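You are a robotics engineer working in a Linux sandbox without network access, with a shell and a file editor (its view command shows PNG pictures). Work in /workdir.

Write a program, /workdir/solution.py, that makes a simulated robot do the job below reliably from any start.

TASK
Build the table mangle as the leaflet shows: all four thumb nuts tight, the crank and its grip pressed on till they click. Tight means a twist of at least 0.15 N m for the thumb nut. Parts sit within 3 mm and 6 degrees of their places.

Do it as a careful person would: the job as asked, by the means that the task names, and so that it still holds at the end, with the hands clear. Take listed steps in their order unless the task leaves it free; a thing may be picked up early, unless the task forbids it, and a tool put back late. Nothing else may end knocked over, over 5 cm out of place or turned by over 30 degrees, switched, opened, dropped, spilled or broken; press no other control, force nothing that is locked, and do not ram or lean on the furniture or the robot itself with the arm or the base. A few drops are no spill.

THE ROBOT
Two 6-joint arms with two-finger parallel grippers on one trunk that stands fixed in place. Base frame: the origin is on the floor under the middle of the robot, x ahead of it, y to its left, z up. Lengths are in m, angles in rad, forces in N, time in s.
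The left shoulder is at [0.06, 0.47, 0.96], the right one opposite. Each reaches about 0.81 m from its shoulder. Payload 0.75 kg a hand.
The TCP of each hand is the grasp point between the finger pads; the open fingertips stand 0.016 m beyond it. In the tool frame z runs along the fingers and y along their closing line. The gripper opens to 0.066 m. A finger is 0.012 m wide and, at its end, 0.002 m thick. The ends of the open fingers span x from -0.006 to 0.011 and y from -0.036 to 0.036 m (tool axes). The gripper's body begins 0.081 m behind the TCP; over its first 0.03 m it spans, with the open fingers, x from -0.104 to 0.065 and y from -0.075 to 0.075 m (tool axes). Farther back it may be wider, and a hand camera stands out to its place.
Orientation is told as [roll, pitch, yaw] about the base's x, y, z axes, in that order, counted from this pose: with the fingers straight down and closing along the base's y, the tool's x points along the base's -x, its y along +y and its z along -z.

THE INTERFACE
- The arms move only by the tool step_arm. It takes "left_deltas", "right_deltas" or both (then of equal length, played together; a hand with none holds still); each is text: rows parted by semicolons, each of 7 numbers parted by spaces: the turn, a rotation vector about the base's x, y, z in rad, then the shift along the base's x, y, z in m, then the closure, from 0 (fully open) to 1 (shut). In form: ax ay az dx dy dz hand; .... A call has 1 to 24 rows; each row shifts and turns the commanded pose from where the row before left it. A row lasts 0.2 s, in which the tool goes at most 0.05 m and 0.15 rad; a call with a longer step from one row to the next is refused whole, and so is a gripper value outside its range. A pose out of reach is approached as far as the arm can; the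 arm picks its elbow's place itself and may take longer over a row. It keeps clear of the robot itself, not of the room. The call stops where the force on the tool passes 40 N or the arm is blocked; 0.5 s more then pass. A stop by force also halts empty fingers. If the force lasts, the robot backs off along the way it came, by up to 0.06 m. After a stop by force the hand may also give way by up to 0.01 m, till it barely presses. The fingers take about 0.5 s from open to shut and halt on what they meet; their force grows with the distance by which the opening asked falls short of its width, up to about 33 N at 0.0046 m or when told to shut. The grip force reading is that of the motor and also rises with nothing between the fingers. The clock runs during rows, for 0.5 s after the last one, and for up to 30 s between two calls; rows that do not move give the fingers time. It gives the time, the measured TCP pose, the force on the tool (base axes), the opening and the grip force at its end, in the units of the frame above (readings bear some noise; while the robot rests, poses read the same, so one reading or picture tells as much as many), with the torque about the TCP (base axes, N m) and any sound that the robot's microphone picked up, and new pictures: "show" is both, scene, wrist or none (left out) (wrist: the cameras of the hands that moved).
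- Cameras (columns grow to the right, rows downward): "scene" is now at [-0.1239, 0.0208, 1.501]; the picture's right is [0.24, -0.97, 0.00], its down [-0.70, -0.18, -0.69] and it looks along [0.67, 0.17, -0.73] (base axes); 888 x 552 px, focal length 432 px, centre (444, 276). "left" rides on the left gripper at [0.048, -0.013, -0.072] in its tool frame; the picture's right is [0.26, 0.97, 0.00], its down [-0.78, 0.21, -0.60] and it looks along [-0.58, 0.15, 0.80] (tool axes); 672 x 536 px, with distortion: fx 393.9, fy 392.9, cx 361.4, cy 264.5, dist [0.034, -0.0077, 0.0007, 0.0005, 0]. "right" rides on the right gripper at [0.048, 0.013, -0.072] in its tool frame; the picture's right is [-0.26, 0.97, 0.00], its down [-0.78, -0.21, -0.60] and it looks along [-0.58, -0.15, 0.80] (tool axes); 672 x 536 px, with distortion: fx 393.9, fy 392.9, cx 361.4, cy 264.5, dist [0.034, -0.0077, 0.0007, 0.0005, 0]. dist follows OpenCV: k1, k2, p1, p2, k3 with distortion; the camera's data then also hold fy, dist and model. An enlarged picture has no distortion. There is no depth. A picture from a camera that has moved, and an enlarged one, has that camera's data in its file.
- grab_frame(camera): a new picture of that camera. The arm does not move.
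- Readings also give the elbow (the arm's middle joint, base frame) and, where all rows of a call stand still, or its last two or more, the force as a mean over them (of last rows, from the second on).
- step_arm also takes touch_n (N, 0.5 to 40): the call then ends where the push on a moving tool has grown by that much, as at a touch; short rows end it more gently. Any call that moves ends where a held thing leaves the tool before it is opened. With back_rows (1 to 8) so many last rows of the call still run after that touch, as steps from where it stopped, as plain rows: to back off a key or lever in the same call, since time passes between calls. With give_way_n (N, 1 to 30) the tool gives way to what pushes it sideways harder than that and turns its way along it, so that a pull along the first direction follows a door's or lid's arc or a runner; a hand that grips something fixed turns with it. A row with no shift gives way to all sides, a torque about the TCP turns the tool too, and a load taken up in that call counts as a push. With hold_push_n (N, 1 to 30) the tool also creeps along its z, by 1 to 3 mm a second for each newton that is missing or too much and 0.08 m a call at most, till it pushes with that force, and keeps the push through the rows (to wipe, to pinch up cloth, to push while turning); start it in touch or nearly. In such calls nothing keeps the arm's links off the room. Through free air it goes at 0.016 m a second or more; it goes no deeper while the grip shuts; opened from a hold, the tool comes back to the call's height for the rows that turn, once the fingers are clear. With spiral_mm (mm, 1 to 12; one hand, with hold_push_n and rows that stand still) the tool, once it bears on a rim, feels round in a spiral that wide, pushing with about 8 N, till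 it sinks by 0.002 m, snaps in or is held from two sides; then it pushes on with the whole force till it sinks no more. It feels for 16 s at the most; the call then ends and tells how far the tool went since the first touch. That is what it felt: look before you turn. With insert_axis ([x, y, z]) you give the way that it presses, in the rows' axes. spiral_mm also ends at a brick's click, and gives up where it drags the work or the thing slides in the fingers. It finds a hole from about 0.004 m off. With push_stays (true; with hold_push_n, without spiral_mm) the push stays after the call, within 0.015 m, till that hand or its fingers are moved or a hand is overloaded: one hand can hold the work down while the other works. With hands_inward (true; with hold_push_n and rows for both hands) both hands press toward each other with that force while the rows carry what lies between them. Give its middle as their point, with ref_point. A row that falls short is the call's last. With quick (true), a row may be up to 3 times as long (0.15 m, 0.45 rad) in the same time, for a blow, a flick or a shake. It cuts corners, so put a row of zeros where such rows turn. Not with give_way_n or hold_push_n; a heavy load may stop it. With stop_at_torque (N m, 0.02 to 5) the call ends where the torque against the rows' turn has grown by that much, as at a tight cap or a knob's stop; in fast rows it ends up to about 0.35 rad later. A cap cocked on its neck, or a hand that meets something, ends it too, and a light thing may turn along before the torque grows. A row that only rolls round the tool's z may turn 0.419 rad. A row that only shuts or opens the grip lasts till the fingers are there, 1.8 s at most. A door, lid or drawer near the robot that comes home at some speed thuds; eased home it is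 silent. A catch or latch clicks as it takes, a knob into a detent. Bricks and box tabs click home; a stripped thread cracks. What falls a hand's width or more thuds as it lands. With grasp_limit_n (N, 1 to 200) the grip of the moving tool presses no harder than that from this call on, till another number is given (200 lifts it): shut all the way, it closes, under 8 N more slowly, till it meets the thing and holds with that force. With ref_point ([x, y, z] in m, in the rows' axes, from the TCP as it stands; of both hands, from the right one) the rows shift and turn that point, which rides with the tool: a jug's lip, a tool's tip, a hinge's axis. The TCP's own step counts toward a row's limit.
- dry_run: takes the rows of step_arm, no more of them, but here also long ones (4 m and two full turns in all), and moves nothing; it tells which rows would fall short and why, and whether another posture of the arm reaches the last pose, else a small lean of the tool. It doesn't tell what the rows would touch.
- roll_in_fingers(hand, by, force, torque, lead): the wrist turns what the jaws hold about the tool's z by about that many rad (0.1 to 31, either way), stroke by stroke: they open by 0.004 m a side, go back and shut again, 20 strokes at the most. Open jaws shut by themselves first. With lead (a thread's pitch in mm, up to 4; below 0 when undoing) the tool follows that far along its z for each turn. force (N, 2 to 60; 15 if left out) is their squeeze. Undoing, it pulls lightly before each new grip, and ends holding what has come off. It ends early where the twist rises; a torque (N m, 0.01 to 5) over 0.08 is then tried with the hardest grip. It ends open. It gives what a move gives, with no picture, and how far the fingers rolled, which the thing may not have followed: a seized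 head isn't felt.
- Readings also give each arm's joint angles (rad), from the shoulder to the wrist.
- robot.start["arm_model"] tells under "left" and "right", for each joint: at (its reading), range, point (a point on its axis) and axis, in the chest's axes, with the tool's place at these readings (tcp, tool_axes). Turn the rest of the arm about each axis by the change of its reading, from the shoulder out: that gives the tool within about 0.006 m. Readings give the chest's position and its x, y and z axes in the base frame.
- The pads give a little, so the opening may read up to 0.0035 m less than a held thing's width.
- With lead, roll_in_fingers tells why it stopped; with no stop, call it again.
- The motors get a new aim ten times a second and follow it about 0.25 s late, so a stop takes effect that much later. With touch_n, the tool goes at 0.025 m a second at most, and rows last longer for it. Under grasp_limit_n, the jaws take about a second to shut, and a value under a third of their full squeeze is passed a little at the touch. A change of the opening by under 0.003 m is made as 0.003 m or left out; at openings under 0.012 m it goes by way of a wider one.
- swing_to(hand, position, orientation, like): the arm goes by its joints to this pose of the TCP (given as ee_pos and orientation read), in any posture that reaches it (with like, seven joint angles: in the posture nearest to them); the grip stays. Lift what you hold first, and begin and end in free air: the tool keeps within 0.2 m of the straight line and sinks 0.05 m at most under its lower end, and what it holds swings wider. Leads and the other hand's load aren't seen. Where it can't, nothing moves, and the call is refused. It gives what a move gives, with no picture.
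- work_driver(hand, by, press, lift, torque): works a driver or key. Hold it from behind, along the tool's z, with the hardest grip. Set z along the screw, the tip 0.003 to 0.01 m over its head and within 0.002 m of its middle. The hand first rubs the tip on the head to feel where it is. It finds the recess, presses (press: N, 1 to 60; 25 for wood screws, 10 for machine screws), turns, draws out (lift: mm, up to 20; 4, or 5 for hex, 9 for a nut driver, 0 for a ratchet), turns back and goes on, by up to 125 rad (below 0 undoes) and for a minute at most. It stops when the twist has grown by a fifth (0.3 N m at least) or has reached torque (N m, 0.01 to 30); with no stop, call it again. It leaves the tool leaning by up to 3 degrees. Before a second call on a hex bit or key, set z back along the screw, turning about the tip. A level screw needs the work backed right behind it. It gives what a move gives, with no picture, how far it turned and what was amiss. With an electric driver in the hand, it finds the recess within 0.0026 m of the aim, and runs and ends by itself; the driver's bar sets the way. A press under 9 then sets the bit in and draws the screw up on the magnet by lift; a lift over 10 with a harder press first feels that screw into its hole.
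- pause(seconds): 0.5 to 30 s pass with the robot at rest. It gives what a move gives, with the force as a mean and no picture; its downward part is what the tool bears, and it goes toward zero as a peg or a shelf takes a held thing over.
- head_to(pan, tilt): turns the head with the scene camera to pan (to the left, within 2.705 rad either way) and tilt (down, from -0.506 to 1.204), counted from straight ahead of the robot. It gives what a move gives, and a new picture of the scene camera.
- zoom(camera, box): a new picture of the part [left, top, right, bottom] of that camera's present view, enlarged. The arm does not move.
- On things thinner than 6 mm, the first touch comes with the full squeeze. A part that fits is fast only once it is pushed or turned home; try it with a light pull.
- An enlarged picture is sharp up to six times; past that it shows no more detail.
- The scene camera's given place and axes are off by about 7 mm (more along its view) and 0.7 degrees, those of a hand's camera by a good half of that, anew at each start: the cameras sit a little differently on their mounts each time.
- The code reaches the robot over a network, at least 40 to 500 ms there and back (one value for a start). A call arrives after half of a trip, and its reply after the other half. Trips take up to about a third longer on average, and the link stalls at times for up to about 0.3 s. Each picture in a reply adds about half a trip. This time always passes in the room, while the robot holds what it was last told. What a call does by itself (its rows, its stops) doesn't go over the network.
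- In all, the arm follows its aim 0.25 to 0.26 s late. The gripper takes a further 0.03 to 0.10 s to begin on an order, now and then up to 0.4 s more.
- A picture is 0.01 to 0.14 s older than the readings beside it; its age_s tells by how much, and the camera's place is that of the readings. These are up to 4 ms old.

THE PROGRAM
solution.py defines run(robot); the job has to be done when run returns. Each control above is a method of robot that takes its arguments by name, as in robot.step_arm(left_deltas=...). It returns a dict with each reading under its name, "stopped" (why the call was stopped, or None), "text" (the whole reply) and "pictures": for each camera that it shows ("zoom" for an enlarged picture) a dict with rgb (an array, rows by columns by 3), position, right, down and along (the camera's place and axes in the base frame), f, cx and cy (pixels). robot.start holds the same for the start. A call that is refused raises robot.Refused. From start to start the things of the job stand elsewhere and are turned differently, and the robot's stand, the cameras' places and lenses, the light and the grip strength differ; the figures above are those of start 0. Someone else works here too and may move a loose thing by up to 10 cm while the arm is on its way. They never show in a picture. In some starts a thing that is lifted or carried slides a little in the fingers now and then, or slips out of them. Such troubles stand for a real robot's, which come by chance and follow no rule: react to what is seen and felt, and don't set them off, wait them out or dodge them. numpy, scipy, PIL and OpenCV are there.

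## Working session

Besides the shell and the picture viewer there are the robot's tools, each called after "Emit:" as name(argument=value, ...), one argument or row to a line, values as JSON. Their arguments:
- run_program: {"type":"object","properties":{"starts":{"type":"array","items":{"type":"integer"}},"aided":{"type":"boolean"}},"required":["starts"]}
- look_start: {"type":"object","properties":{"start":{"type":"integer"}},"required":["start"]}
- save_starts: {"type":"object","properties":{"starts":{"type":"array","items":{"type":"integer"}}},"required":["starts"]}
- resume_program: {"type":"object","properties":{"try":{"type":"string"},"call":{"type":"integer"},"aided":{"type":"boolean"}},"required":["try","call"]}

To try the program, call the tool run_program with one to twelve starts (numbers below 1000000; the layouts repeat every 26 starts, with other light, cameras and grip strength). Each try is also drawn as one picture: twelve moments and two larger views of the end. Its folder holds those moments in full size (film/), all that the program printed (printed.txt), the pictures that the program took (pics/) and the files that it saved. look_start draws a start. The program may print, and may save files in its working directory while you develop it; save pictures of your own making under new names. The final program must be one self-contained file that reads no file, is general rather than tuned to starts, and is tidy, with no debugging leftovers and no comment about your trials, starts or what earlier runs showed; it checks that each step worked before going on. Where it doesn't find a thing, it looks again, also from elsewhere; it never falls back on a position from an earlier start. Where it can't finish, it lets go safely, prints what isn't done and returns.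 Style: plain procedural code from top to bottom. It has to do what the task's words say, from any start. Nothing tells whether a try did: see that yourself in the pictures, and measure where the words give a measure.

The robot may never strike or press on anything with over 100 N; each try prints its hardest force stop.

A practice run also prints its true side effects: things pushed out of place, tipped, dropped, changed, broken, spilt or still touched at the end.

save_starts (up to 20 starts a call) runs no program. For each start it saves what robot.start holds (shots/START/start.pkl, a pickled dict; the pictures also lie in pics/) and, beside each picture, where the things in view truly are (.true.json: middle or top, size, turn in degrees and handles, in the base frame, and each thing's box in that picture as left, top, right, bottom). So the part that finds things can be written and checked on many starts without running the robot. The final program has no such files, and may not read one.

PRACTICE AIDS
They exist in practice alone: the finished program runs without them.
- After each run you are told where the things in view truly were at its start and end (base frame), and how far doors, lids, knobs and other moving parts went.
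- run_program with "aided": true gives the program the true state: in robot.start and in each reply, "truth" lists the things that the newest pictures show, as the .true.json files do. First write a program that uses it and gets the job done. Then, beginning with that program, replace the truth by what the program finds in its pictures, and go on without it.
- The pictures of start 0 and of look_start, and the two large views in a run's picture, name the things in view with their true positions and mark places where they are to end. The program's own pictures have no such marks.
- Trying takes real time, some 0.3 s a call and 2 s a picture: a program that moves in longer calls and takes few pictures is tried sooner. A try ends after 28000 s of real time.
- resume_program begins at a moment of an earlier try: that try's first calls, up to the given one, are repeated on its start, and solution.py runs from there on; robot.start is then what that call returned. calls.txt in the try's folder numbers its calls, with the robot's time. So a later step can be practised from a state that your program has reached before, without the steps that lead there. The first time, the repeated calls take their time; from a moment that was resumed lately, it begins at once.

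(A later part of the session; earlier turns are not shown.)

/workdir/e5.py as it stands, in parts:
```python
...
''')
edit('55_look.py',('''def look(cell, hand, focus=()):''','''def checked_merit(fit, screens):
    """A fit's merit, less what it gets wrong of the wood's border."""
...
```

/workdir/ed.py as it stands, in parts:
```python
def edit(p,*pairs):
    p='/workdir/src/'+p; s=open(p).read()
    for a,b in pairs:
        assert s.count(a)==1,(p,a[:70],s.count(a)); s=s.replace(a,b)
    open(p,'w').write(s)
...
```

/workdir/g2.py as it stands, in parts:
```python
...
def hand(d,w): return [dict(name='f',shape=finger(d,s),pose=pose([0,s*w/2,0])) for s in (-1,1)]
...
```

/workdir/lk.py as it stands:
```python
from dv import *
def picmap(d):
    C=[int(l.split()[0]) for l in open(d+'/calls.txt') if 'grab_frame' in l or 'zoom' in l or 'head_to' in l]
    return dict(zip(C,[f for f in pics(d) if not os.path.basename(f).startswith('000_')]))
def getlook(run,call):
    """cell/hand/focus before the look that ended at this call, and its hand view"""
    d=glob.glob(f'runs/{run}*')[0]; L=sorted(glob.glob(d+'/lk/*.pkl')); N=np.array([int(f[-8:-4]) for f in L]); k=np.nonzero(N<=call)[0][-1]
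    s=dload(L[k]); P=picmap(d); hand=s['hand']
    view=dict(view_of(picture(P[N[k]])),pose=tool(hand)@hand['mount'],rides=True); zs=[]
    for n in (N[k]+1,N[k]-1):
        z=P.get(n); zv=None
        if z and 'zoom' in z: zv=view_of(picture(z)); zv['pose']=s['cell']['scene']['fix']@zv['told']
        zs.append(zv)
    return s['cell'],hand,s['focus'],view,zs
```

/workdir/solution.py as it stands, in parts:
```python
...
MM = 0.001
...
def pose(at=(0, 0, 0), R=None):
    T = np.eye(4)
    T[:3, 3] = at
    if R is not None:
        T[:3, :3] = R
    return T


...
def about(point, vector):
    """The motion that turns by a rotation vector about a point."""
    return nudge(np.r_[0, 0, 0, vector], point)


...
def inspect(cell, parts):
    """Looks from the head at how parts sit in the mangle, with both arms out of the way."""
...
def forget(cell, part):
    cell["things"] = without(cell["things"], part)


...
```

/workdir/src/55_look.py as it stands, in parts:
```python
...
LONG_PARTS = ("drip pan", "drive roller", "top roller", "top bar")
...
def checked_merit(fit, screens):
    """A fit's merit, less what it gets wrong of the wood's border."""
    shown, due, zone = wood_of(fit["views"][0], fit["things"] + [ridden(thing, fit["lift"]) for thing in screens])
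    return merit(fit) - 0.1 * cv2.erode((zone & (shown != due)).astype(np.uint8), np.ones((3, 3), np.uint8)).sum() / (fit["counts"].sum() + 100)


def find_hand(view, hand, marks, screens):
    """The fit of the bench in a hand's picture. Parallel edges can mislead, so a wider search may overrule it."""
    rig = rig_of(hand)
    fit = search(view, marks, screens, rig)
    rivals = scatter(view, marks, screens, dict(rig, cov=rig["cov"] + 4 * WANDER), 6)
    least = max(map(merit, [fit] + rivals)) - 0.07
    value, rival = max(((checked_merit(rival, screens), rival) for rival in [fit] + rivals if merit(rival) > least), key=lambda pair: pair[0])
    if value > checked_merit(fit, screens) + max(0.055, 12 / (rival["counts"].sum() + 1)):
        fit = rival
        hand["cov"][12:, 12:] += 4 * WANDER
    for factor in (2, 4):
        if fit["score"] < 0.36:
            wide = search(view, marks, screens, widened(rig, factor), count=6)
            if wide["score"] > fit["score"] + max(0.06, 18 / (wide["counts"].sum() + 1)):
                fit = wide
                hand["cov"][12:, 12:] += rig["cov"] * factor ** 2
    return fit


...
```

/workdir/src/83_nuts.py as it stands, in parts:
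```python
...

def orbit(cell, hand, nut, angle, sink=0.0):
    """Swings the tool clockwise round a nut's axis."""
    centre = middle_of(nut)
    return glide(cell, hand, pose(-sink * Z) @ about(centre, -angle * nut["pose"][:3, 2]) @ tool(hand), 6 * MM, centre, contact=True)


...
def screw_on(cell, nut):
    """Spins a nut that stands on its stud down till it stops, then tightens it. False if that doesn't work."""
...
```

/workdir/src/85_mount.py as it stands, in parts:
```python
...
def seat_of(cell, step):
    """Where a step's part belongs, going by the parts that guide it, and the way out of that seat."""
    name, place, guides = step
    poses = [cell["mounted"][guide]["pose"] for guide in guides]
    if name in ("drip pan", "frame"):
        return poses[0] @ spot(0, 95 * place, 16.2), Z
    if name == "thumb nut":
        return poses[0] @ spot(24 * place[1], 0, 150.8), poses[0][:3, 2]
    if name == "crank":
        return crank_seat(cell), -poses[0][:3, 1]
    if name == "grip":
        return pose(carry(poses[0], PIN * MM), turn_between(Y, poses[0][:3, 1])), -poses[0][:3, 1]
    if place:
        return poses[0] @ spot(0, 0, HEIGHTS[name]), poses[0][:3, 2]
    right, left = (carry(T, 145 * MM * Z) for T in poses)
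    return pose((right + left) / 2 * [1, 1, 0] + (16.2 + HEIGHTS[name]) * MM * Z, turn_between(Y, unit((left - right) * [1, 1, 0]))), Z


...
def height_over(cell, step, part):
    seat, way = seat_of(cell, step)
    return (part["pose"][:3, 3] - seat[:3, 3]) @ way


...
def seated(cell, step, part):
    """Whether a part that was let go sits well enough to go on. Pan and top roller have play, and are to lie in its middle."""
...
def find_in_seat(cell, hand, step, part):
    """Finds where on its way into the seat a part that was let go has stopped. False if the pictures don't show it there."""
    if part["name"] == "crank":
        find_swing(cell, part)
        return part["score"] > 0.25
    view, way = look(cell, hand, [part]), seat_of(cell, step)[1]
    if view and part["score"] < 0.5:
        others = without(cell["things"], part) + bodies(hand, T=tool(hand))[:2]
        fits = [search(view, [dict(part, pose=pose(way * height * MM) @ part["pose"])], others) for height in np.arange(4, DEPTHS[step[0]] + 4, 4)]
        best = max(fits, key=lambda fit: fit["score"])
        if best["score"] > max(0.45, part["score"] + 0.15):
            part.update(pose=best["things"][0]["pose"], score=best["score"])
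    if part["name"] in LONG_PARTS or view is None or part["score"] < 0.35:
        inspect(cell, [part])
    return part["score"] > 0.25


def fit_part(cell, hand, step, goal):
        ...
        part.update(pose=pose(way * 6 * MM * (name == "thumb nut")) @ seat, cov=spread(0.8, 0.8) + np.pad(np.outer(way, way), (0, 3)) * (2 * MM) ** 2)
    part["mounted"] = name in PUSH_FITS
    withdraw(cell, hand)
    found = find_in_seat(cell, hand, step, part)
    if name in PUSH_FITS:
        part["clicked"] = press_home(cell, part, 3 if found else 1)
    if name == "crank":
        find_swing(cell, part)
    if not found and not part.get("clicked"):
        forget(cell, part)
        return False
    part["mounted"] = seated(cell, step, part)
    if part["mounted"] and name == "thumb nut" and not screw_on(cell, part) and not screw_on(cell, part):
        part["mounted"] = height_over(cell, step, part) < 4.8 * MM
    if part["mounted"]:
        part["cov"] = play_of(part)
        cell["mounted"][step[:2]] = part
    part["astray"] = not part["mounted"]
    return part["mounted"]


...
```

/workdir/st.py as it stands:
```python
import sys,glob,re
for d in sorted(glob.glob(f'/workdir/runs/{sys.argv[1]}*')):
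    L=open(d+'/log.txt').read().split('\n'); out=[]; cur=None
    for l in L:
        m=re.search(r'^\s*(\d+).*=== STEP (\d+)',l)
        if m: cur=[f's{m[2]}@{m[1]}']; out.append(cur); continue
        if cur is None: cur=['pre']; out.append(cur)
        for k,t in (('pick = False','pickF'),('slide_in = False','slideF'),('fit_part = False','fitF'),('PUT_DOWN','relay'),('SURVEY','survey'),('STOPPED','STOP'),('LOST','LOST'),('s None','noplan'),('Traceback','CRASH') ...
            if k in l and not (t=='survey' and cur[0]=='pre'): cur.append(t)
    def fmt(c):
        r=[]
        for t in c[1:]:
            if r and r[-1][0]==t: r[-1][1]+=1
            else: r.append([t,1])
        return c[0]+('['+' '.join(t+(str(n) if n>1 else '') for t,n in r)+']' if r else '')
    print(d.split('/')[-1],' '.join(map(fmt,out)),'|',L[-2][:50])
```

```bash
cd /workdir; cat w64.py; cat x4.py; cat src/80_handle.py
```

```text
from lk import *
import re
def rivals_of(run,call):
    cell,hand,focus,view,zs=getlook(run,call); held=hand['held']
    screens = screens_of(cell, hand) + [dict(body, margin=0.6 * MM) for body in bodies(hand, T=tool(hand))[:2]]
    things = [thing for thing in cell["things"] if thing is held or among(thing, focus) or in_view(view, thing)]
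    marks=fixed(without(things,held)); sc=screens+fixed([held] if held else []); rig=rig_of(hand)
    fit=search(view,marks,sc,rig); rivals = scatter(view, marks, sc, dict(rig, cov=rig["cov"] + 4 * WANDER), 6)
    least = max(map(merit, [fit] + rivals)) - 0.07
    value, r = max(((checked_merit(r, sc), r) for r in [fit] + rivals if merit(r) > least), key=lambda pair: pair[0])
    c=checked_merit(fit,sc)
    return fit,r,c,value,rig
if __name__=='__main__':
  for run in sys.argv[1:]:
    run,*rng=run.split(':'); d=glob.glob(f'runs/{run}*')[0]
    for f in sorted(glob.glob(d+'/lk/*.pkl')):
        call=int(f[-8:-4])
        if rng and not int(rng[0])<=call<=int(rng[1]): continue
        try: fit,r,c,v,rig=rivals_of(run,call)
        except Exception as e: print(run,call,repr(e)); continue
        dd=r['steps'][0]-fit['steps'][0]
        if v>c+.035 and norm(dd*[1,1,1,.1,.1,.1])>1.5*MM: print(run[-3:],call,'sd %.1f'%(np.sqrt(rig['cov'].diagonal()[:3].sum())*1000),'fit %.2f chk %.2f n%d | rival %.2f chk %.2f n%d gain %.3f'%(fit['score'],c,fit['counts'].sum(),r['score'],v,r['counts'].sum(),v-c),'step',mm(fit['steps'][0,:3]),'->',mm(r['steps'][0,:3]),r['steps'][0,3:]/DEG,flush=True)
step=STEPS[14]; hand=cell["hands"]["right"]; part=hand["held"]; guides=guides_of(cell,step)
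goal=plan(cell,part,goals_of(cell,step))["stop"]; loosen(guides); still_held(cell,hand,guides)
def state(tag):
    still_held(cell,hand,guides); dlog("STATE",tag,pstr(inverse(seat_of(cell,step)[0])@part["pose"])[:22],"tilt %.1f"%(angle_between(part["pose"][:3,2],Z)/DEG),"F",np.round(hand["wrench"][:3])); return height_over(cell,step,part)
def place():
    offer(cell,hand,step,goal); slide_to(cell,hand,step,goal,4*MM); return state("placed")
def pull():
    for k in range(2):
        glide(cell,hand,pose(3*MM*Z)@tool(hand),1.5*MM,contact=True); h=state("pulled")
    relax(cell,hand); return h
for angle in (0,0.12,0.3):
    place()
    if angle: orbit(cell,hand,part,angle,2*MM); state("orbit %s"%angle)
    if pull()<8.5*MM: dlog("STATE stays at",angle); break
else:
    place()
let_go(cell,hand,35*MM); seat=seat_of(cell,step)[0]
part.update(pose=pose(6*MM*Z)@seat,cov=spread(1,2)); look(cell,hand,[part]); dlog("STATE let go",part["score"],pstr(inverse(seat)@part["pose"]))
withdraw(cell,hand); look(cell,hand,[part]); dlog("STATE withdrawn",part["score"],pstr(inverse(seat)@part["pose"]))
part["mounted"]=True
if part["score"]>.4: dlog("STATE screw",screw_on(cell,part))


# ---------------------------------------------------------------- taking and leaving parts

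def obstacles_for(cell, hand):
    return without(cell["things"], hand["held"]) + screens_of(cell)[:3]


def forget(cell, part):
    cell["things"] = without(cell["things"], part)


def confirm(cell, hand, part):
    """Looks at a loose part from close by. False if it doesn't lie as it was thought to."""
    before = part["pose"]
    part["cov"] = LEANING if part["leaning"] else RESTING
    view = look(cell, hand, [part])
    if view is None:
        return False
    screens = screens_of(cell, hand) + fixed_fingers(hand)
    if part["shape"]["radius"] < 0.05:
        others = without(cell["things"], part) + screens
        view = with_masks(view, others)
        rating = fitted([view], part, others)["rating"]
        for rival in identify(view, part["name"], project(view, middle_of(part))[0], others, rating < 0.45)[:1]:
            if rival["rating"] > max(0.3, rating + (0.12 if part.get("studied") else 0.04)) and gap_to(rival, [t for t in others if t["name"] in KINDS], MM) > -3 * MM:
                part.update(pose=rival["pose"], leaning=rival["leaning"], cov=LEANING if rival["leaning"] else RESTING, score=1.0, studied=False)
                rating = rival["rating"]
        part.update(rating=rating, score=part["score"] * (rating > 0.2))
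    if part["score"] < 0.3:
        forget(cell, part)
        find_parts(cell, [view], screens)
        return False
    return norm(middle_of(part) - carry(before, part["shape"]["middle"])) < 8 * MM and norm(turn_vector(part["pose"][:3, :3] @ before[:3, :3].T)) < 12 * DEG


def pinched(hand, part, grasp):
    """The part's pose in the tool's frame once the fingers have centred and squared it."""
    T = inverse(tool(hand)) @ part["pose"]
    middle, line, axis = carry(T @ grasp, TIP), T[:3, :3] @ grasp[:3, 1], T[:3, :3] @ KINDS[part["name"]].get("axis", grasp[:3, 1])
    squared = turn_between(axis, unit(axis * [1, 0, 1])) if abs(axis[1]) < 0.5 else turn_between(line, Y)
    return nudge(np.r_[0, -middle[1], 0, turn_vector(squared)], middle) @ T


def holds(hand):
    return hand["width"] > max(0.6 * hand["pinch"] - 2 * MM, 0.4 * MM) or hand["pinch"] < 4 * MM


def let_go(cell, hand, width):
    part = hand["held"]
    relax(cell, hand)
    if part:
        hand["held"], part["rides"] = None, False
    set_fingers(cell, hand, width)


def withdraw(cell, hand, distance=HOVER):
    glide(cell, hand, backed(tool(hand), 12 * MM), 5 * MM)
    glide(cell, hand, backed(tool(hand), distance - 12 * MM), 12 * MM)


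def reach_for(cell, hand, part, grasp, width):
    """Brings the open fingers round a part. False if the part isn't as it was thought to be."""
    park(cell, other_hand(cell, hand))
    set_fingers(cell, hand, OPENING)
    for _ in range(2):
        q = reachable(hand, backed(part["pose"] @ grasp, HOVER))
        if q is None or not travel(cell, hand, q):
            return False
        if norm(rig_of(hand)["cov"].diagonal()[:3]) < (9 * MM) ** 2:
            break
        look(cell, hand)
    if not (look(cell, hand, [part]) if part.get("mounted") or part.pop("astray", False) else confirm(cell, hand, part)):
        return False
    opening, room = opening_for(hand, part["pose"] @ grasp, width, obstacles_for(cell, hand))
    if room < 0.5 * MM:
        return False
    set_fingers(cell, hand, opening)
    for distance in (16 * MM, 0):
        glide(cell, hand, backed(part["pose"] @ grasp, distance), 6 * MM)
        for _ in range(3):
            if not look(cell, hand, [part]) or part["score"] < 0.25 and part["count"] > 30:
                withdraw(cell, hand, HOVER - distance)
                return False
            goal, loose = backed(part["pose"] @ grasp, distance), tool(hand)[:3, 2] if distance else tool(hand)[:3, 1] * 0.5
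            miss = norm(misfit(hand, goal, TIP, 0.02, loose)[1])
            if miss > 1.0 * MM:
                settle(cell, hand, goal, 0.8 * MM, TIP, 0.02, loose)
            if miss < 3 * MM:
                break
    return True


def pick(cell, part, route):
    """Takes a part as the route says and lifts it. False if that didn't work."""
    hand, grasp, width = route["hand"], route["grasp"], route["width"]
    part.setdefault("failed", []).append((grasp, list(cell["hands"]).index(hand["side"])))
    if not reach_for(cell, hand, part, grasp, width):
        return False
    opening = hand["width"]
    hand.update(pinch=width, grasp=pinched(hand, part, grasp))
    set_fingers(cell, hand, 0.0)
    if not holds(hand) or hand["width"] > width + 3 * MM:
        let_go(cell, hand, opening)
        withdraw(cell, hand)
        return False
    R = block_diag(*[tool(hand)[:3, :3]] * 2)
    hand["held"] = part
    if not part["leaning"] and middle_of(part)[2] < 0.08 and lift_for(cell, part) <= HOVER:
        part["lay"] = part["pose"]
    part.update(rides=True, failed=[], leaning=False, best=0.6, cov=R @ spread((1.2, 0.5, 1.2), (2.5, 3, 1.5)) @ R.T)
    carry_along(hand)
    glide(cell, hand, pose(lift_for(cell, part) * Z) @ tool(hand), 6 * MM)
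    return still_held(cell, hand)


def still_held(cell, hand, focus=()):
    """Looks at what the hand holds. If it has slipped out, the hand opens and the part counts as missing."""
    part = hand["held"]
    part["cov"] = part["cov"] + slip_of(hand, 0.7, 1.2)
    if holds(hand):
        look(cell, hand, focus)
        if holds(hand) and (hand["pinch"] > 4 * MM or part.get("score", 1) > 0.25):
            return True
    hand["held"] = None
    forget(cell, part)
    set_fingers(cell, hand, min(OPENING, hand["pinch"] + 10 * MM))
    return False


def put_down(cell, hand, rest):
    """Leaves the held part at a resting pose."""
    part = hand["held"]

    def target(height):
        return pose(height * Z) @ rest @ inverse(hand["grasp"])

    q = reachable(hand, target(HOVER))
    if q is None or not travel(cell, hand, q) or not still_held(cell, hand):
        return
    glide(cell, hand, target(8 * MM))
    if not still_held(cell, hand):
        return
    settle(cell, hand, target(5 * MM), 1.5 * MM)
    glide(cell, hand, target(-1.5 * MM), 3 * MM, contact=True)
    opening = opening_for(hand, tool(hand), hand["pinch"], obstacles_for(cell, hand))[0]
    let_go(cell, hand, opening)
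    part.update(pose=pose((middle_of(part) - carry(rest, part["shape"]["middle"])) * [1, 1, 0]) @ rest, cov=RESTING, rating=1.0)
    withdraw(cell, hand)


def set_aside(cell, hand):
    """Lowers the held part onto a free spot, if need be just as it hangs, and lets go."""
    part, obstacles = hand["held"], obstacles_for(cell, hand)
    rests = [lowered(part["name"], yaw @ part["pose"][:3, :3], place) for place in free_spots(cell, part, obstacles) for yaw in spins(Z, 12)]
    rests = [pose(height * MM * Z) @ T for height in (0, 5, 12, 25) for T in rests + resting_poses(cell, part, obstacles)]
    for rest in rests:
        T = rest @ inverse(hand["grasp"])
        if hand["held"] and posture_cost(hand, pose(HOVER * Z) @ T, 0) < NEVER and room_at(hand, T, hand["pinch"] + 6 * MM, obstacles) > LEAST_ROOM:
            put_down(cell, hand, rest)
    part.update(leaning=True, studied=False)
```

```bash
cd /workdir; cat > e6.py <<'EOF'
from ed import *
edit('85_mount.py',
('''    if name == "thumb nut":
        orbit(cell, hand, hand["held"], 0.7, MM)
''',''),
('''    if part["name"] in LONG_PARTS or view is None or part["score"] < 0.35:
        inspect(cell, [part])
    return part["score"] > 0.25
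''','''    least = 0.42 if part["name"] == "thumb nut" else 0.25
    if part["name"] in LONG_PARTS or view is None or part["score"] < max(0.35, least):
        inspect(cell, [part])
    return part["score"] > least
'''),
('''    if not found and not part.get("clicked"):
        forget(cell, part)
        return False
    part["mounted"] = seated(cell, step, part)
    if part["mounted"] and name == "thumb nut" and not screw_on(cell, part) and not screw_on(cell, part):
        part["mounted"] = height_over(cell, step, part) < 4.8 * MM
    if part["mounted"]:
''','''    part["mounted"] = (found or part.get("clicked", False)) and seated(cell, step, part)
    if part["mounted"] and name == "thumb nut" and not screw_on(cell, part) and not screw_on(cell, part):
        found = find_in_seat(cell, hand, step, part)
        part["mounted"] = found and height_over(cell, step, part) < 4.8 * MM
    if not found and not part["mounted"]:
        forget(cell, part)
    if part["mounted"]:
'''))
edit('83_nuts.py',
('def orbit(cell, hand, nut, angle, sink=0.0):','def orbit(cell, hand, nut, angle):'),
('pose(-sink * Z) @ about(centre','about(centre'))
edit('55_look.py',
('''    if value > checked_merit(fit, screens) + max(0.055, 12 / (rival["counts"].sum() + 1)):
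''','''    margin = 0.055 if rig["cov"].diagonal()[:3].sum() > (3.5 * MM) ** 2 else 0.17 if hand["held"] and hand["held"]["name"] == "drip pan" else 0.11
    if value > checked_merit(fit, screens) + max(margin, 12 / (rival["counts"].sum() + 1)):
'''))
EOF
python e6.py; python chk.py | grep -v "unused local\|undefined top"; python build.py cap=5400; python -c "import ast;ast.parse(open('solution.py').read())"; cat src/99_run.py; cat src/devtail.py; cat build.py
```

```text
unused []
2539 lines


def build(cell):
    """Goes through the leaflet's steps. Gives what is amiss at the end."""
    for index, step in enumerate(STEPS):
        if not do_step(cell, step):
            return ["the %s isn't mounted" % later[0] for later in STEPS[index:]]
    return finish(cell)


def run(robot):
    cell = set_up(robot)
    if cell is None:
        print("Not done: the bench wasn't found, so nothing is mounted.")
        return
    try:
        amiss = build(cell)
    except robot.Refused as refusal:
        amiss = ["the robot refused a move (%s)" % refusal] + ["the %s isn't mounted" % step[0] for step in STEPS if step[:2] not in cell["mounted"]]
    for hand in cell["hands"].values():
        if hand["held"]:
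            set_aside(cell, hand)
        park(cell, hand)
    print("Not done: %s." % "; ".join(amiss) if amiss else "The mangle is built.")


# ================= DEV ONLY =================
import pickle, time, traceback, copy
from PIL import Image, ImageDraw
np.set_printoptions(precision=1, suppress=True, linewidth=220)
DEV = {"calls": 0, "time": 0, "depth": 0, "moves": [], "n": 0, "last": None, "t0": time.time()}
def dlog(*a):
    with open("log.txt", "a") as f: print("%4d %4.0f %s" % (DEV["calls"], DEV["time"], " " * DEV["depth"]), *a, file=f)
class Counted:
    def __init__(s, robot): s.r, s.start, s.Refused = robot, robot.start, robot.Refused
    def __getattr__(s, name):
        def call(**kw):
            if time.time() - DEV["t0"] > DEV_CAP: raise RuntimeError("time cap")
            r = getattr(s.r, name)(**kw); DEV["calls"] += 1; DEV["time"] = r.get("time", DEV["time"]); DEV["last"] = r
            if r.get("stopped"): dlog("STOPPED", name, r["stopped"])
            extra = [l for l in r.get("text", "").split("\n") if l and not l.startswith(("time", "left", "right", "chest", "head pan", "stopped", "stops so far"))]
            if extra and name not in ("grab_frame", "zoom"): dlog("TEXT", name, " | ".join(extra)[:400])
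            return r
        return call
def strip(cell):
    shapes = {id(v): k for k, v in SHAPES.items()}
    class P(pickle.Pickler):
        def persistent_id(s, o): return shapes.get(id(o)) if isinstance(o, dict) else "robot" if isinstance(o, Counted) else None
    return P
def dsave(cell, tag, **more):
    with open("ck_%04d_%s.pkl" % (DEV["calls"], tag), "wb") as f: strip(cell)(f).dump(dict(more, cell=cell, calls=DEV["calls"]))
def dload(path, robot=None):
    class U(pickle.Unpickler):
        def persistent_load(s, k): return robot if k == "robot" else SHAPES[k]
    return U(open(path, "rb")).load()
def mm(v): return np.round(np.asarray(v) * 1000, 1)
def pstr(T): return "%s %s" % (mm(T[:3, 3]), np.round(turn_vector(T[:3, :3]) / DEG, 1))
def wrap(name, before=None, after=None):
    inner = globals()[name]
    def outer(*a, **k):
        c = before(*a, **k) if before else None
        DEV["depth"] += 1; t = time.process_time()
        try: r = inner(*a, **k)
        finally: DEV["depth"] -= 1
        if after: after(r, c, time.process_time() - t, *a, **k)
        return r
    globals()[name] = outer
def draw(view, things, others, name):
    im = Image.fromarray(view["rgb"]); d = ImageDraw.Draw(im); pts, _, _, own = visible_edges(view, things, others, 5.0)
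    for (u, v), o in zip(project(view, pts)[0], own): d.point([(u + .5, v + .5), (u + 1.5, v + .5)], fill=(255, 0, 255) if things[o].get("rides") else (0, 255, 255))
    im.save(name, quality=88)
def _look(r, c, t, cell, hand, focus=()):
    if r is None: return dlog("look", hand["side"], "LOST")
    s = step_of(tool(hand) @ inverse(c[0]), c[0][:3, 3]); held = hand["held"]; txt = ""
    if held:
        g = step_of(hand["grasp"] @ inverse(c[1]), carry(c[1], held["shape"]["middle"])); txt = "| held %.2f/%d %s %s" % (held["score"], held["count"], mm(g[:3]), g[3:] / DEG)
    for f, p in zip(focus, c[2]):
        g = step_of(f["pose"] @ inverse(p), middle_of(f)); txt += " | %s %.2f/%d %s %s" % (f["name"][:9], f["score"], f["count"], mm(g[:3]), g[3:] / DEG)
    dlog("look", hand["side"][0], "%.1fs" % t, mm(s[:3]), s[3:] / DEG, txt)
    os.makedirs("ov", exist_ok=True); draw(r, cell["things"] + bodies(hand, T=tool(hand))[:2], screens_of(cell, hand), "ov/%04d.jpg" % DEV["calls"])
def _prelook(cell, hand, focus):
    os.makedirs("lk", exist_ok=True)
    with open("lk/%04d.pkl" % (DEV["calls"] + 1), "wb") as f: strip(cell)(f).dump(dict(cell=cell, hand=hand, focus=focus))
wrap("pressing_stance", None, lambda r, c, t, cell, part: dlog("stance", r[0] and (r[0]["side"], np.round(r[1][:, 2] * 10), np.round(r[1][:, 0] * 10))))
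wrap("look", lambda cell, hand, focus=(): (_prelook(cell, hand, focus) or tool(hand), hand.get("grasp"), [f["pose"] for f in focus]), _look)
def _follow(r, c, t, cell, hand, path, contact=False, again=2):
    DEV["moves"].append(dict(c, side=hand["side"], path=np.array(path), end=hand["q"].copy(), contact=contact, call=DEV["calls"], read=hand["read"], held=hand["held"] and hand["held"]["name"]))
    A, B = links(hand, path[-1])[2], links(hand, hand["q"])[2]
    if len(path) > 1 or contact: dlog("move", hand["side"][0], len(path), "by", mm(A[:3, 3] - links(hand, c["q"])[2][:3, 3]), "miss", mm(B[:3, 3] - A[:3, 3]), "F", r[hand["side"] + "_contact_force"], "C" * contact)
wrap("follow", lambda cell, hand, *a, **k: dict(q=hand["q"].copy(), aim=hand["aim"].copy(), way=hand["way"].copy(), fr=friction_of(hand, hand["q"])), _follow)
wrap("settle", lambda cell, hand, goal, tol, point=TIP, lever=0.03, loose=Z: (DEV["calls"], misfit(hand, goal, point, lever, loose)[1]), lambda r, c, t, *a, **k: dlog("settle", mm(c[1]), "->", mm(r), "in", DEV["calls"] - c[0]))
wrap("plan", None, lambda r, c, t, cell, part, goals: dlog("plan", part["name"], pstr(part["pose"]), "%.1fs" % t, r and "%s cost %.1f n%d w%.0f z@pick %s z@stop %s %s" % (
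    r["hand"]["side"], r["cost"], r["stretches"], r["width"] * 1000, np.round((part["pose"] @ r["grasp"])[:3, 2] * 10), np.round((r["stop"]["pose"] @ r["grasp"])[:3, 2] * 10), "goal" if "turn" in r["stop"] else mm(r["stop"]["pose"][:3, 3]))))
def _found(r, c, t, cell, *a):
    things = cell["things"]
    for x in things[c:]: dlog("found", x["name"], pstr(x["pose"]), "r%.2f" % x["rating"], "lean" * x["leaning"])
    dlog("find %.1fs missing" % t, missing(things))
wrap("find_parts", lambda cell, *a: len(cell["things"]), _found)
wrap("set_fingers", None, lambda r, c, t, cell, hand, w, **k: dlog("fingers", mm(w), "->", mm(hand["width"]), r[hand["side"] + "_gripper_force"]))
wrap("calibrate_mount", lambda cell, hand: hand["mount"], lambda r, c, t, cell, hand: dlog("mount", "%.2f" % hand["mount score"], pstr(inverse(c) @ hand["mount"])))
for _n in DEV_TRACE:
    wrap(_n, (lambda n: lambda *a, **k: dlog(n.upper()))(_n), (lambda n: lambda r, c, t, *a, **k: dlog(n, "=", r if not isinstance(r, dict) else "dict") if r is not None else None)(_n))
wrap("seated", None, lambda r, c, t, cell, step, part: dlog("seated", r, pstr(part["pose"]), "seat", pstr(seat_of(cell, step)[0])))
wrap("watch_nut", None, lambda r, c, t, cell, hand, nut: dlog("watch", r and mm(r), "in tool", mm(carry(inverse(tool(hand)) @ nut["pose"], 7.5 * MM * Z))))
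wrap("wrench", None, lambda r, c, t, *a: dlog("wrench %.2f" % r))
wrap("orbit", None, lambda r, c, t, cell, hand, *a: dlog("orbit tw %.2f w %.1f" % (-hand["wrench"][3:] @ hand["read"][:3, 2], hand["width"] * 1000), np.round(hand["wrench"][:3])))
wrap("turning_stance", None, lambda r, c, t, cell, nut: dlog("stance", r[0] and (r[0]["side"], round(np.degrees(np.arccos(-r[1][2, 2]))))))
wrap("push", None, lambda r, c, t, cell, hand, f, p: dlog("push %.0f" % norm(f), mm(tool(hand)[:3, 3]), np.round(hand["wrench"][:3]), cell["sounds"]))
wrap("slide_to", None, lambda r, c, t, cell, hand, step, goal, h: dlog("slide_to", mm(h), r, hand["held"] and mm((inverse(seat_of(cell, step)[0]) @ hand["held"]["pose"])[:3, 3])))
wrap("inspect", lambda cell, parts: [p["pose"] for p in parts], lambda r, c, t, cell, parts: [dlog("inspect", p["name"], "%.2f" % p["score"], mm(middle_of(p) - carry(T, p["shape"]["middle"])), "at", mm(middle_of(p))) for p, T in zip(parts, c)])
def _swing(r, c, t, cell, crank):
    dlog("swing %.1f -> %.1f %.2f %.1fs" % (c, swing_of(crank) / DEG, crank["score"], t), "hub", mm(crank["pose"][:3, 3]), "base", pstr(cell["mounted"]["base", 0]["pose"]))
    draw(DEV["head"], cell["things"], screens_of(cell), "ov/%04d.jpg" % DEV["calls"])
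wrap("find_swing", lambda cell, crank: swing_of(crank) / DEG, _swing)
wrap("mangle_view", None, lambda r, c, t, *a: DEV.update(head=r))
wrap("rub", None, lambda r, c, t, cell, hand, step, *a: dlog("rub", mm((inverse(seat_of(cell, step)[0]) @ hand["held"]["pose"])[:3, 3])))
def run(robot):
    DEV["t0"] = time.time(); robot = Counted(robot); first = 0; cell = None
    try:
        if DEV_RESUME:
            ck = dload(DEV_RESUME, robot); cell, first, DEV["calls"] = ck["cell"], ck["index"], ck["calls"]; cell.setdefault("sounds", ""); cell.setdefault("blanks", []); cell["mounted"].setdefault(("base", 0), cell["things"][2])
        else:
            cell = set_up(robot)
        dlog("origin", mm(cell["origin"]))
        if DEV_SCRIPT: return exec(open("/workdir/" + DEV_SCRIPT).read(), dict(globals(), cell=cell, robot=robot))
        for index in range(first, min(DEV_LAST, len(STEPS))):
            if index in DEV_SKIP: continue
            dsave(cell, "s%02d" % index, index=index); DEV["index"] = index; dlog("=== STEP", index, STEPS[index][:2], "real %.0f cpu %.0f" % (time.time() - DEV["t0"], time.process_time()))
            if not do_step(cell, STEPS[index]):
                print("Not done from", index, STEPS[index][:2]); break
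        else:
            dsave(cell, "s%02d" % (index + 1), index=index + 1)
            if index + 1 == len(STEPS):
                STEPS[:] = [s for k, s in enumerate(STEPS) if k not in DEV_SKIP]; dlog("=== STEP 18 finish"); print("AMISS", finish(cell))
        if not any(hand["held"] for hand in cell["hands"].values()):
            for hand in cell["hands"].values(): park(cell, hand)
    except Exception as e:
        dlog(traceback.format_exc()); print("CRASH", repr(e)[:200])
    finally:
        dlog("END real %.0f cpu %.0f" % (time.time() - DEV["t0"], time.process_time())); pickle.dump(DEV["moves"], open("moves.pkl", "wb"))
        if cell: dsave(cell, "end", index=DEV.get("index", 0))
import sys,glob,os
a=dict(x.split('=') for x in sys.argv[1:] if '=' in x)
s=''.join(open(f).read() for f in sorted(glob.glob('/workdir/src/[0-9][0-9]_*.py')))
if 'final' not in sys.argv:
    r=a.get('resume')
    if r:
        run,tag=r.split(':'); r=os.path.abspath(sorted(glob.glob(glob.glob(f'/workdir/runs/{run}*')[0]+f'/ck_*{tag}.pkl'))[-1]); print(r)
    tr=[n for n in ("pick","confirm","put_down","fit_part","offer","line_up","slide_in","survey","scout","search_bench","screw_on","press_home","hold_down","hang_crank","set_aside","study","insert","reach_for") if f'def {n}(' in s]
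    s+=f'\nDEV_RESUME={r!r}\nDEV_LAST={int(a.get("last",99))}\nDEV_SCRIPT={a.get("script")!r}\nDEV_CAP={int(a.get("cap",6500))}\nDEV_SKIP=[{a.get("skip","")}]\nDEV_TRACE={tr!r}\n'+open('/workdir/src/devtail.py').read()
open(a.get('out','/workdir/solution.py'),'w').write(s); compile(s,'solution.py','exec')
```

Emit:
run_program(
  starts=[263,274,283,266],
)

```text
start 263: the program ran to its end; ended at 3024 s after 1679 calls; force stops 27, the hardest at 40 N; side effects: none; picture: runs/035_start263/film.png
truly, at the start (base frame, m): drip pan middle [0.468, 0.025, 0.76], turned -90.0 degrees; side frame middle [0.463, 0.505, 0.829], turned -90.0 degrees; lower bearing middle [0.256, 0.616, 0.761], turned -127.0 degrees; upper bearing middle [0.278, 0.505, 0.766], turned -90.0 degrees; rubber buffer middle [0.368, -0.045, 0.759], turned -7.0 degrees; side frame middle [0.463, 0.58, 0.829], turned -90.0 degrees; lower bearing middle [0.39, 0.609, 0.761], turned -55.0 degrees; upper bearing middle [0.373, 0.555, 0.766], turned -85.0 degrees; rubber buffer middle [0.325, -0.008, 0.759], turned -145.0 degrees; drive roller middle [0.267, 0.241, 0.774], turned 0.0 degrees; top roller middle [0.337, 0.25, 0.774], turned 0.0 degrees; top bar middle [0.378, 0.43, 0.763], turned 0.0 degrees; thumb nut middle [0.239, -0.09, 0.757], turned 75.0 degrees; thumb nut middle [0.373, 0.063, 0.757], turned -62.0 degrees; thumb nut middle [0.283, -0.032, 0.757], turned -90.0 degrees; thumb nut middle [0.385, -0.095, 0.757], turned 128.0 degrees
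truly, at the end (base frame, m): drip pan middle [0.46, 0.253, 0.776], turned -90.0 degrees; side frame middle [0.46, 0.158, 0.845], turned -90.0 degrees; upper bearing middle [0.459, 0.348, 0.882], turned -90.0 degrees; side frame middle [0.46, 0.348, 0.845], turned -90.0 degrees; lower bearing middle [0.46, 0.158, 0.813], turned -90.0 degrees; upper bearing middle [0.46, 0.158, 0.882], turned -90.0 degrees; rubber buffer middle [0.46, 0.159, 0.898], turned -90.0 degrees; drive roller middle [0.461, 0.245, 0.826], turned 0.0 degrees; top roller middle [0.459, 0.254, 0.866], turned 0.0 degrees; top bar middle [0.46, 0.253, 0.922], turned -90.0 degrees; thumb nut middle [0.436, 0.158, 0.924], turned 110.0 degrees; thumb nut middle [0.484, 0.158, 0.924], turned -72.0 degrees; thumb nut middle [0.484, 0.348, 0.924], turned -110.0 degrees; thumb nut middle [0.436, 0.348, 0.924], turned 116.0 degrees; crank middle [0.461, 0.116, 0.802], turned 17.0 degrees; crank grip middle [0.381, -0.003, 0.761], turned 114.0 degrees
CRASH RuntimeError('time cap')

start 274: the program ran to its end; ended at 3503 s after 1452 calls; force stops 9, the hardest at 40 N; side effects: none; picture: runs/035_start274/film.png
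truly, at the start (base frame, m): drip pan middle [0.518, -0.025, 0.76], turned -90.0 degrees; side frame middle [0.513, 0.455, 0.829], turned -90.0 degrees; lower bearing middle [0.595, 0.476, 0.756], turned -104.0 degrees; upper bearing middle [0.32, 0.448, 0.766], turned 171.0 degrees; rubber buffer middle [0.432, 0.005, 0.759], turned -6.0 degrees; side frame middle [0.513, 0.53, 0.829], turned -90.0 degrees; lower bearing middle [0.418, 0.465, 0.761], turned 149.0 degrees; upper bearing middle [0.301, 0.555, 0.766], turned -179.0 degrees; rubber buffer middle [0.324, -0.073, 0.759], turned -37.0 degrees; drive roller middle [0.317, 0.191, 0.774], turned 0.0 degrees; top roller middle [0.387, 0.2, 0.774], turned 0.0 degrees; top bar middle [0.428, 0.38, 0.763], turned 0.0 degrees; thumb nut middle [0.413, -0.106, 0.757], turned -1.0 degrees; thumb nut middle [0.398, -0.162, 0.757], turned 165.0 degrees; thumb nut middle [0.325, -0.009, 0.757], turned -153.0 degrees; thumb nut middle [0.337, -0.182, 0.75], turned 8.0 degrees
truly, at the end (base frame, m): drip pan middle [0.51, 0.202, 0.776], turned -90.0 degrees; side frame middle [0.51, 0.107, 0.845], turned -90.0 degrees; side frame middle [0.51, 0.297, 0.845], turned -90.0 degrees; lower bearing middle [0.509, 0.107, 0.813], turned -90.0 degrees; upper bearing middle [0.509, 0.107, 0.883], turned -90.0 degrees; rubber buffer middle [0.509, 0.107, 0.899], turned 90.0 degrees; drive roller middle [0.509, 0.194, 0.826], turned 0.0 degrees; top roller middle [0.51, 0.201, 0.866], turned 0.0 degrees; top bar middle [0.51, 0.202, 0.922], turned -90.0 degrees; thumb nut middle [0.534, 0.297, 0.924], turned -28.0 degrees; thumb nut middle [0.486, 0.107, 0.924], turned 128.0 degrees; crank middle [0.308, 0.022, 0.759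], turned -3.0 degrees; crank grip middle [0.374, -0.095, 0.761], turned -56.0 degrees; mangle job board middle [0.429, 0.201, 0.758], turned -90.0 degrees; mangle base middle [0.51, 0.202, 0.768], turned -90.0 degrees; mangle leaflet middle [0.69, 0.191, 0.873], turned -90.0 degrees
CRASH RuntimeError('time cap')

start 283: the program ran to its end; ended at 3194 s after 1871 calls; force stops 1, the hardest at 40 N; side effects: mangle nut2 is still touched; picture: runs/035_start283/film.png
truly, at the start (base frame, m): drip pan middle [0.518, -0.125, 0.76], turned -90.0 degrees; side frame middle [0.513, 0.355, 0.829], turned -90.0 degrees; lower bearing middle [0.377, 0.37, 0.761], turned -120.0 degrees; upper bearing middle [0.437, 0.354, 0.766], turned -83.0 degrees; rubber buffer middle [0.33, -0.268, 0.759], turned -89.0 degrees; side frame middle [0.513, 0.43, 0.829], turned -90.0 degrees; lower bearing middle [0.442, 0.415, 0.761], turned 135.0 degrees; upper bearing middle [0.296, 0.447, 0.766], turned -123.0 degrees; rubber buffer middle [0.396, -0.226, 0.759], turned 42.0 degrees; drive roller middle [0.317, 0.091, 0.774], turned 0.0 degrees; top roller middle [0.387, 0.1, 0.774], turned 0.0 degrees; top bar middle [0.428, 0.28, 0.763], turned 0.0 degrees; thumb nut middle [0.373, -0.054, 0.757], turned -103.0 degrees; thumb nut middle [0.371, -0.173, 0.757], turned 163.0 degrees; thumb nut middle [0.619, -0.244, 0.747], turned 162.0 degrees; thumb nut middle [0.29, -0.084, 0.757], turned 5.0 degrees
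truly, at the end (base frame, m): drip pan middle [0.509, 0.098, 0.776], turned -90.0 degrees; side frame middle [0.509, 0.004, 0.845], turned -90.0 degrees; lower bearing middle [0.508, 0.193, 0.813], turned -90.0 degrees; upper bearing middle [0.509, 0.003, 0.883], turned 90.0 degrees; side frame middle [0.508, 0.194, 0.845], turned -90.0 degrees; lower bearing middle [0.509, 0.004, 0.813], turned 90.0 degrees; upper bearing middle [0.509, 0.193, 0.883], turned -90.0 degrees; rubber buffer middle [0.509, 0.004, 0.899], turned 90.0 degrees; drive roller middle [0.508, 0.088, 0.826], turned -180.0 degrees; top roller middle [0.509, 0.098, 0.866], turned 0.0 degrees; top bar middle [0.509, 0.1, 0.922], turned -90.0 degrees; thumb nut middle [0.533, 0.004, 0.924], turned -162.0 degrees; thumb nut middle [0.485, 0.004, 0.924], turned -149.0 degrees; thumb nut middle [0.485, 0.193, 0.934], turned -67.0 degrees; thumb nut middle [0.532, 0.194, 0.924], turned 98.0 degrees; crank middle [0.334, -0.187, 0.759], turned 90.0 degrees
CRASH RuntimeError('time cap')

start 266: the program ran to its end; ended at 2352 s after 1004 calls; force stops 1, the hardest at 40 N; side effects: none; picture: runs/035_start266/film.png
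truly, at the start (base frame, m): drip pan middle [0.518, 0.075, 0.76], turned -90.0 degrees; side frame middle [0.513, 0.555, 0.829], turned -90.0 degrees; lower bearing middle [0.377, 0.564, 0.761], turned 120.0 degrees; upper bearing middle [0.419, 0.642, 0.766], turned -98.0 degrees; rubber buffer middle [0.35, 0.123, 0.759], turned -109.0 degrees; side frame middle [0.513, 0.63, 0.829], turned -90.0 degrees; lower bearing middle [0.442, 0.578, 0.761], turned 28.0 degrees; upper bearing middle [0.295, 0.607, 0.766], turned 171.0 degrees; rubber buffer middle [0.287, 0.046, 0.759], turned 30.0 degrees; drive roller middle [0.317, 0.29, 0.774], turned 0.0 degrees; top roller middle [0.387, 0.3, 0.774], turned 0.0 degrees; top bar middle [0.428, 0.48, 0.763], turned 0.0 degrees; thumb nut middle [0.378, 0.038, 0.757], turned 148.0 degrees; thumb nut middle [0.427, 0.02, 0.757], turned 88.0 degrees; thumb nut middle [0.334, -0.025, 0.757], turned -118.0 degrees; thumb nut middle [0.286, 0.136, 0.757], turned 74.0 degrees
truly, at the end (base frame, m): drip pan middle [0.508, 0.301, 0.776], turned -90.0 degrees; side frame middle [0.508, 0.205, 0.845], turned -90.0 degrees; lower bearing middle [0.508, 0.205, 0.813], turned 90.0 degrees; upper bearing middle [0.509, 0.395, 0.882], turned -90.0 degrees; rubber buffer middle [0.508, 0.396, 0.899], turned -91.0 degrees; side frame middle [0.509, 0.395, 0.845], turned -91.0 degrees; lower bearing middle [0.509, 0.395, 0.813], turned 90.0 degrees; upper bearing middle [0.508, 0.205, 0.882], turned 90.0 degrees; rubber buffer middle [0.508, 0.204, 0.898], turned 90.0 degrees; drive roller middle [0.508, 0.292, 0.826], turned 0.0 degrees; top roller middle [0.509, 0.301, 0.866], turned 0.0 degrees; top bar middle [0.509,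 0.3, 0.922], turned -90.0 degrees; thumb nut middle [0.532, 0.205, 0.924], turned 128.0 degrees; thumb nut middle [0.484, 0.205, 0.924], turned 105.0 degrees; thumb nut middle [0.485, 0.395, 0.924], turned -125.0 degrees; thumb nut middle [0.533, 0.395, 0.924], turned 105.0 degrees
Not done from 16 ('crank', 0)
```

```bash
cd /workdir; python st.py 035; for s in 263 274 283 266; do echo == $s; grep -a "=== STEP\|END" runs/035_start$s/log.txt | awk '{printf "%s/%s:%s r%s c%s | ", $1,$2,$5,$(NF-2),$NF}'; echo; done
```

```text
035_start263 pre s0@23 s1@84 s2@116 s3@159 s4@214[STOP fitF2 search survey noplan study] s5@276 s6@337 s7@393 s8@430 s9@462 s10@531 s11@587 s12@649[slideF] s13@811 s14@914 s15@1006 s16@1100[relay STOP6 slideF STOP6 slideF fitF relay2 pickF study STOP2 slideF STOP3 slideF STOP fitF STOP5 slideF STOP4 slideF fitF aside relay study2 CRASH] | 1679 3023  END real 5402 cpu 602
035_start266 pre s0@25 s1@102 s2@138 s3@171 s4@211 s5@250 s6@310 s7@362[noplan] s8@392[noplan study search survey] s9@444 s10@521 s11@559 s12@610 s13@715 s14@799 s15@895 s16@992[study noplan study STOP noplan study noplan study noplan study noplan study noplan study noplan study noplan] | 1004 2352  END real 3331 cpu 322
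035_start274 pre s0@23 s1@96 s2@136 s3@173 s4@211[study] s5@253 s6@317 s7@379 s8@418 s9@456 s10@529 s11@575 s12@626 s13@732 s14@822 s15@959 s16@1054[study search survey study search survey noplan study LOST noplan study search survey slideF2 fitF relay pickF study STOP3 slideF STOP5 slideF STOP fitF aside relay study CRASH] | 1452 3502  END real 5402 cpu 550
035_start283 pre s0@23[unseated fitF] s1@225 s2@272 s3@311 s4@360 s5@398 s6@516 s7@595 s8@633 s9@676 s10@745[pickF relay] s11@842[slideF2 fitF slideF unseated fitF unseated fitF] s12@1268 s13@1402[pickF] s14@1537 s15@1682[study search survey study search survey study search survey relay2 slideF STOP CRASH] | 1871 3194  END real 5405 cpu 557
== 263
23/86:0 r133 c46 | 84/163:1 r212 c57 | 116/211:2 r264 c65 | 159/272:3 r323 c72 | 214/360:4 r421 c86 | 276/482:5 r545 c111 | 337/573:6 r668 c133 | 393/655:7 r766 c153 | 430/715:8 r826 c164 | 462/766:9 r880 c173 | 531/872:10 r1047 c189 | 587/961:11 r1177 c203 | 649/1050:12 r1291 c225 | 811/1379:13 r1843 c272 | 914/1621:14 r2369 c294 | 1006/1835:15 r2825 c313 | 1100/2053:16 r3288 c332 | 1679/3023:5402 r5402 c602 | 
== 274
23/96:0 r132 c41 | 96/220:1 r260 c55 | 136/302:2 r333 c63 | 173/374:3 r403 c70 | 211/460:4 r492 c82 | 253/555:5 r588 c98 | 317/681:6 r724 c119 | 379/805:7 r854 c139 | 418/892:8 r933 c151 | 456/973:9 r1013 c162 | 529/1131:10 r1226 c186 | 575/1235:11 r1361 c202 | 626/1337:12 r1469 c220 | 732/1628:13 r1832 c237 | 822/1886:14 r2316 c257 | 959/2261:15 r3049 c290 | 1054/2532:16 r3548 c311 | 1452/3502:5402 r5402 c550 | 
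== 283
23/83:0 r128 c44 | 225/328:1 r405 c78 | 272/399:2 r487 c86 | 311/456:3 r549 c96 | 360/545:4 r643 c111 | 398/608:5 r710 c124 | 516/771:6 r944 c156 | 595/883:7 r1080 c176 | 633/952:8 r1153 c192 | 676/1024:9 r1232 c207 | 745/1134:10 r1387 c223 | 842/1300:11 r1596 c250 | 1268/1874:12 r3072 c383 | 1402/2209:13 r3648 c406 | 1537/2489:14 r4213 c440 | 1682/2819:15 r4750 c469 | 1871/3194:5405 r5405 c557 | 
== 266
25/99:0 r139 c46 | 102/226:1 r262 c60 | 138/297:2 r326 c68 | 171/361:3 r385 c75 | 211/444:4 r464 c85 | 250/525:5 r545 c97 | 310/639:6 r677 c119 | 362/742:7 r793 c138 | 392/805:8 r857 c148 | 444/931:9 r977 c169 | 521/1085:10 r1208 c190 | 559/1162:11 r1289 c202 | 610/1260:12 r1406 c222 | 715/1542:13 r1745 c241 | 799/1774:14 r2154 c259 | 895/2031:15 r2693 c279 | 992/2299:16 r3266 c298 | 1004/2352:3331 r3331 c322 | 
```

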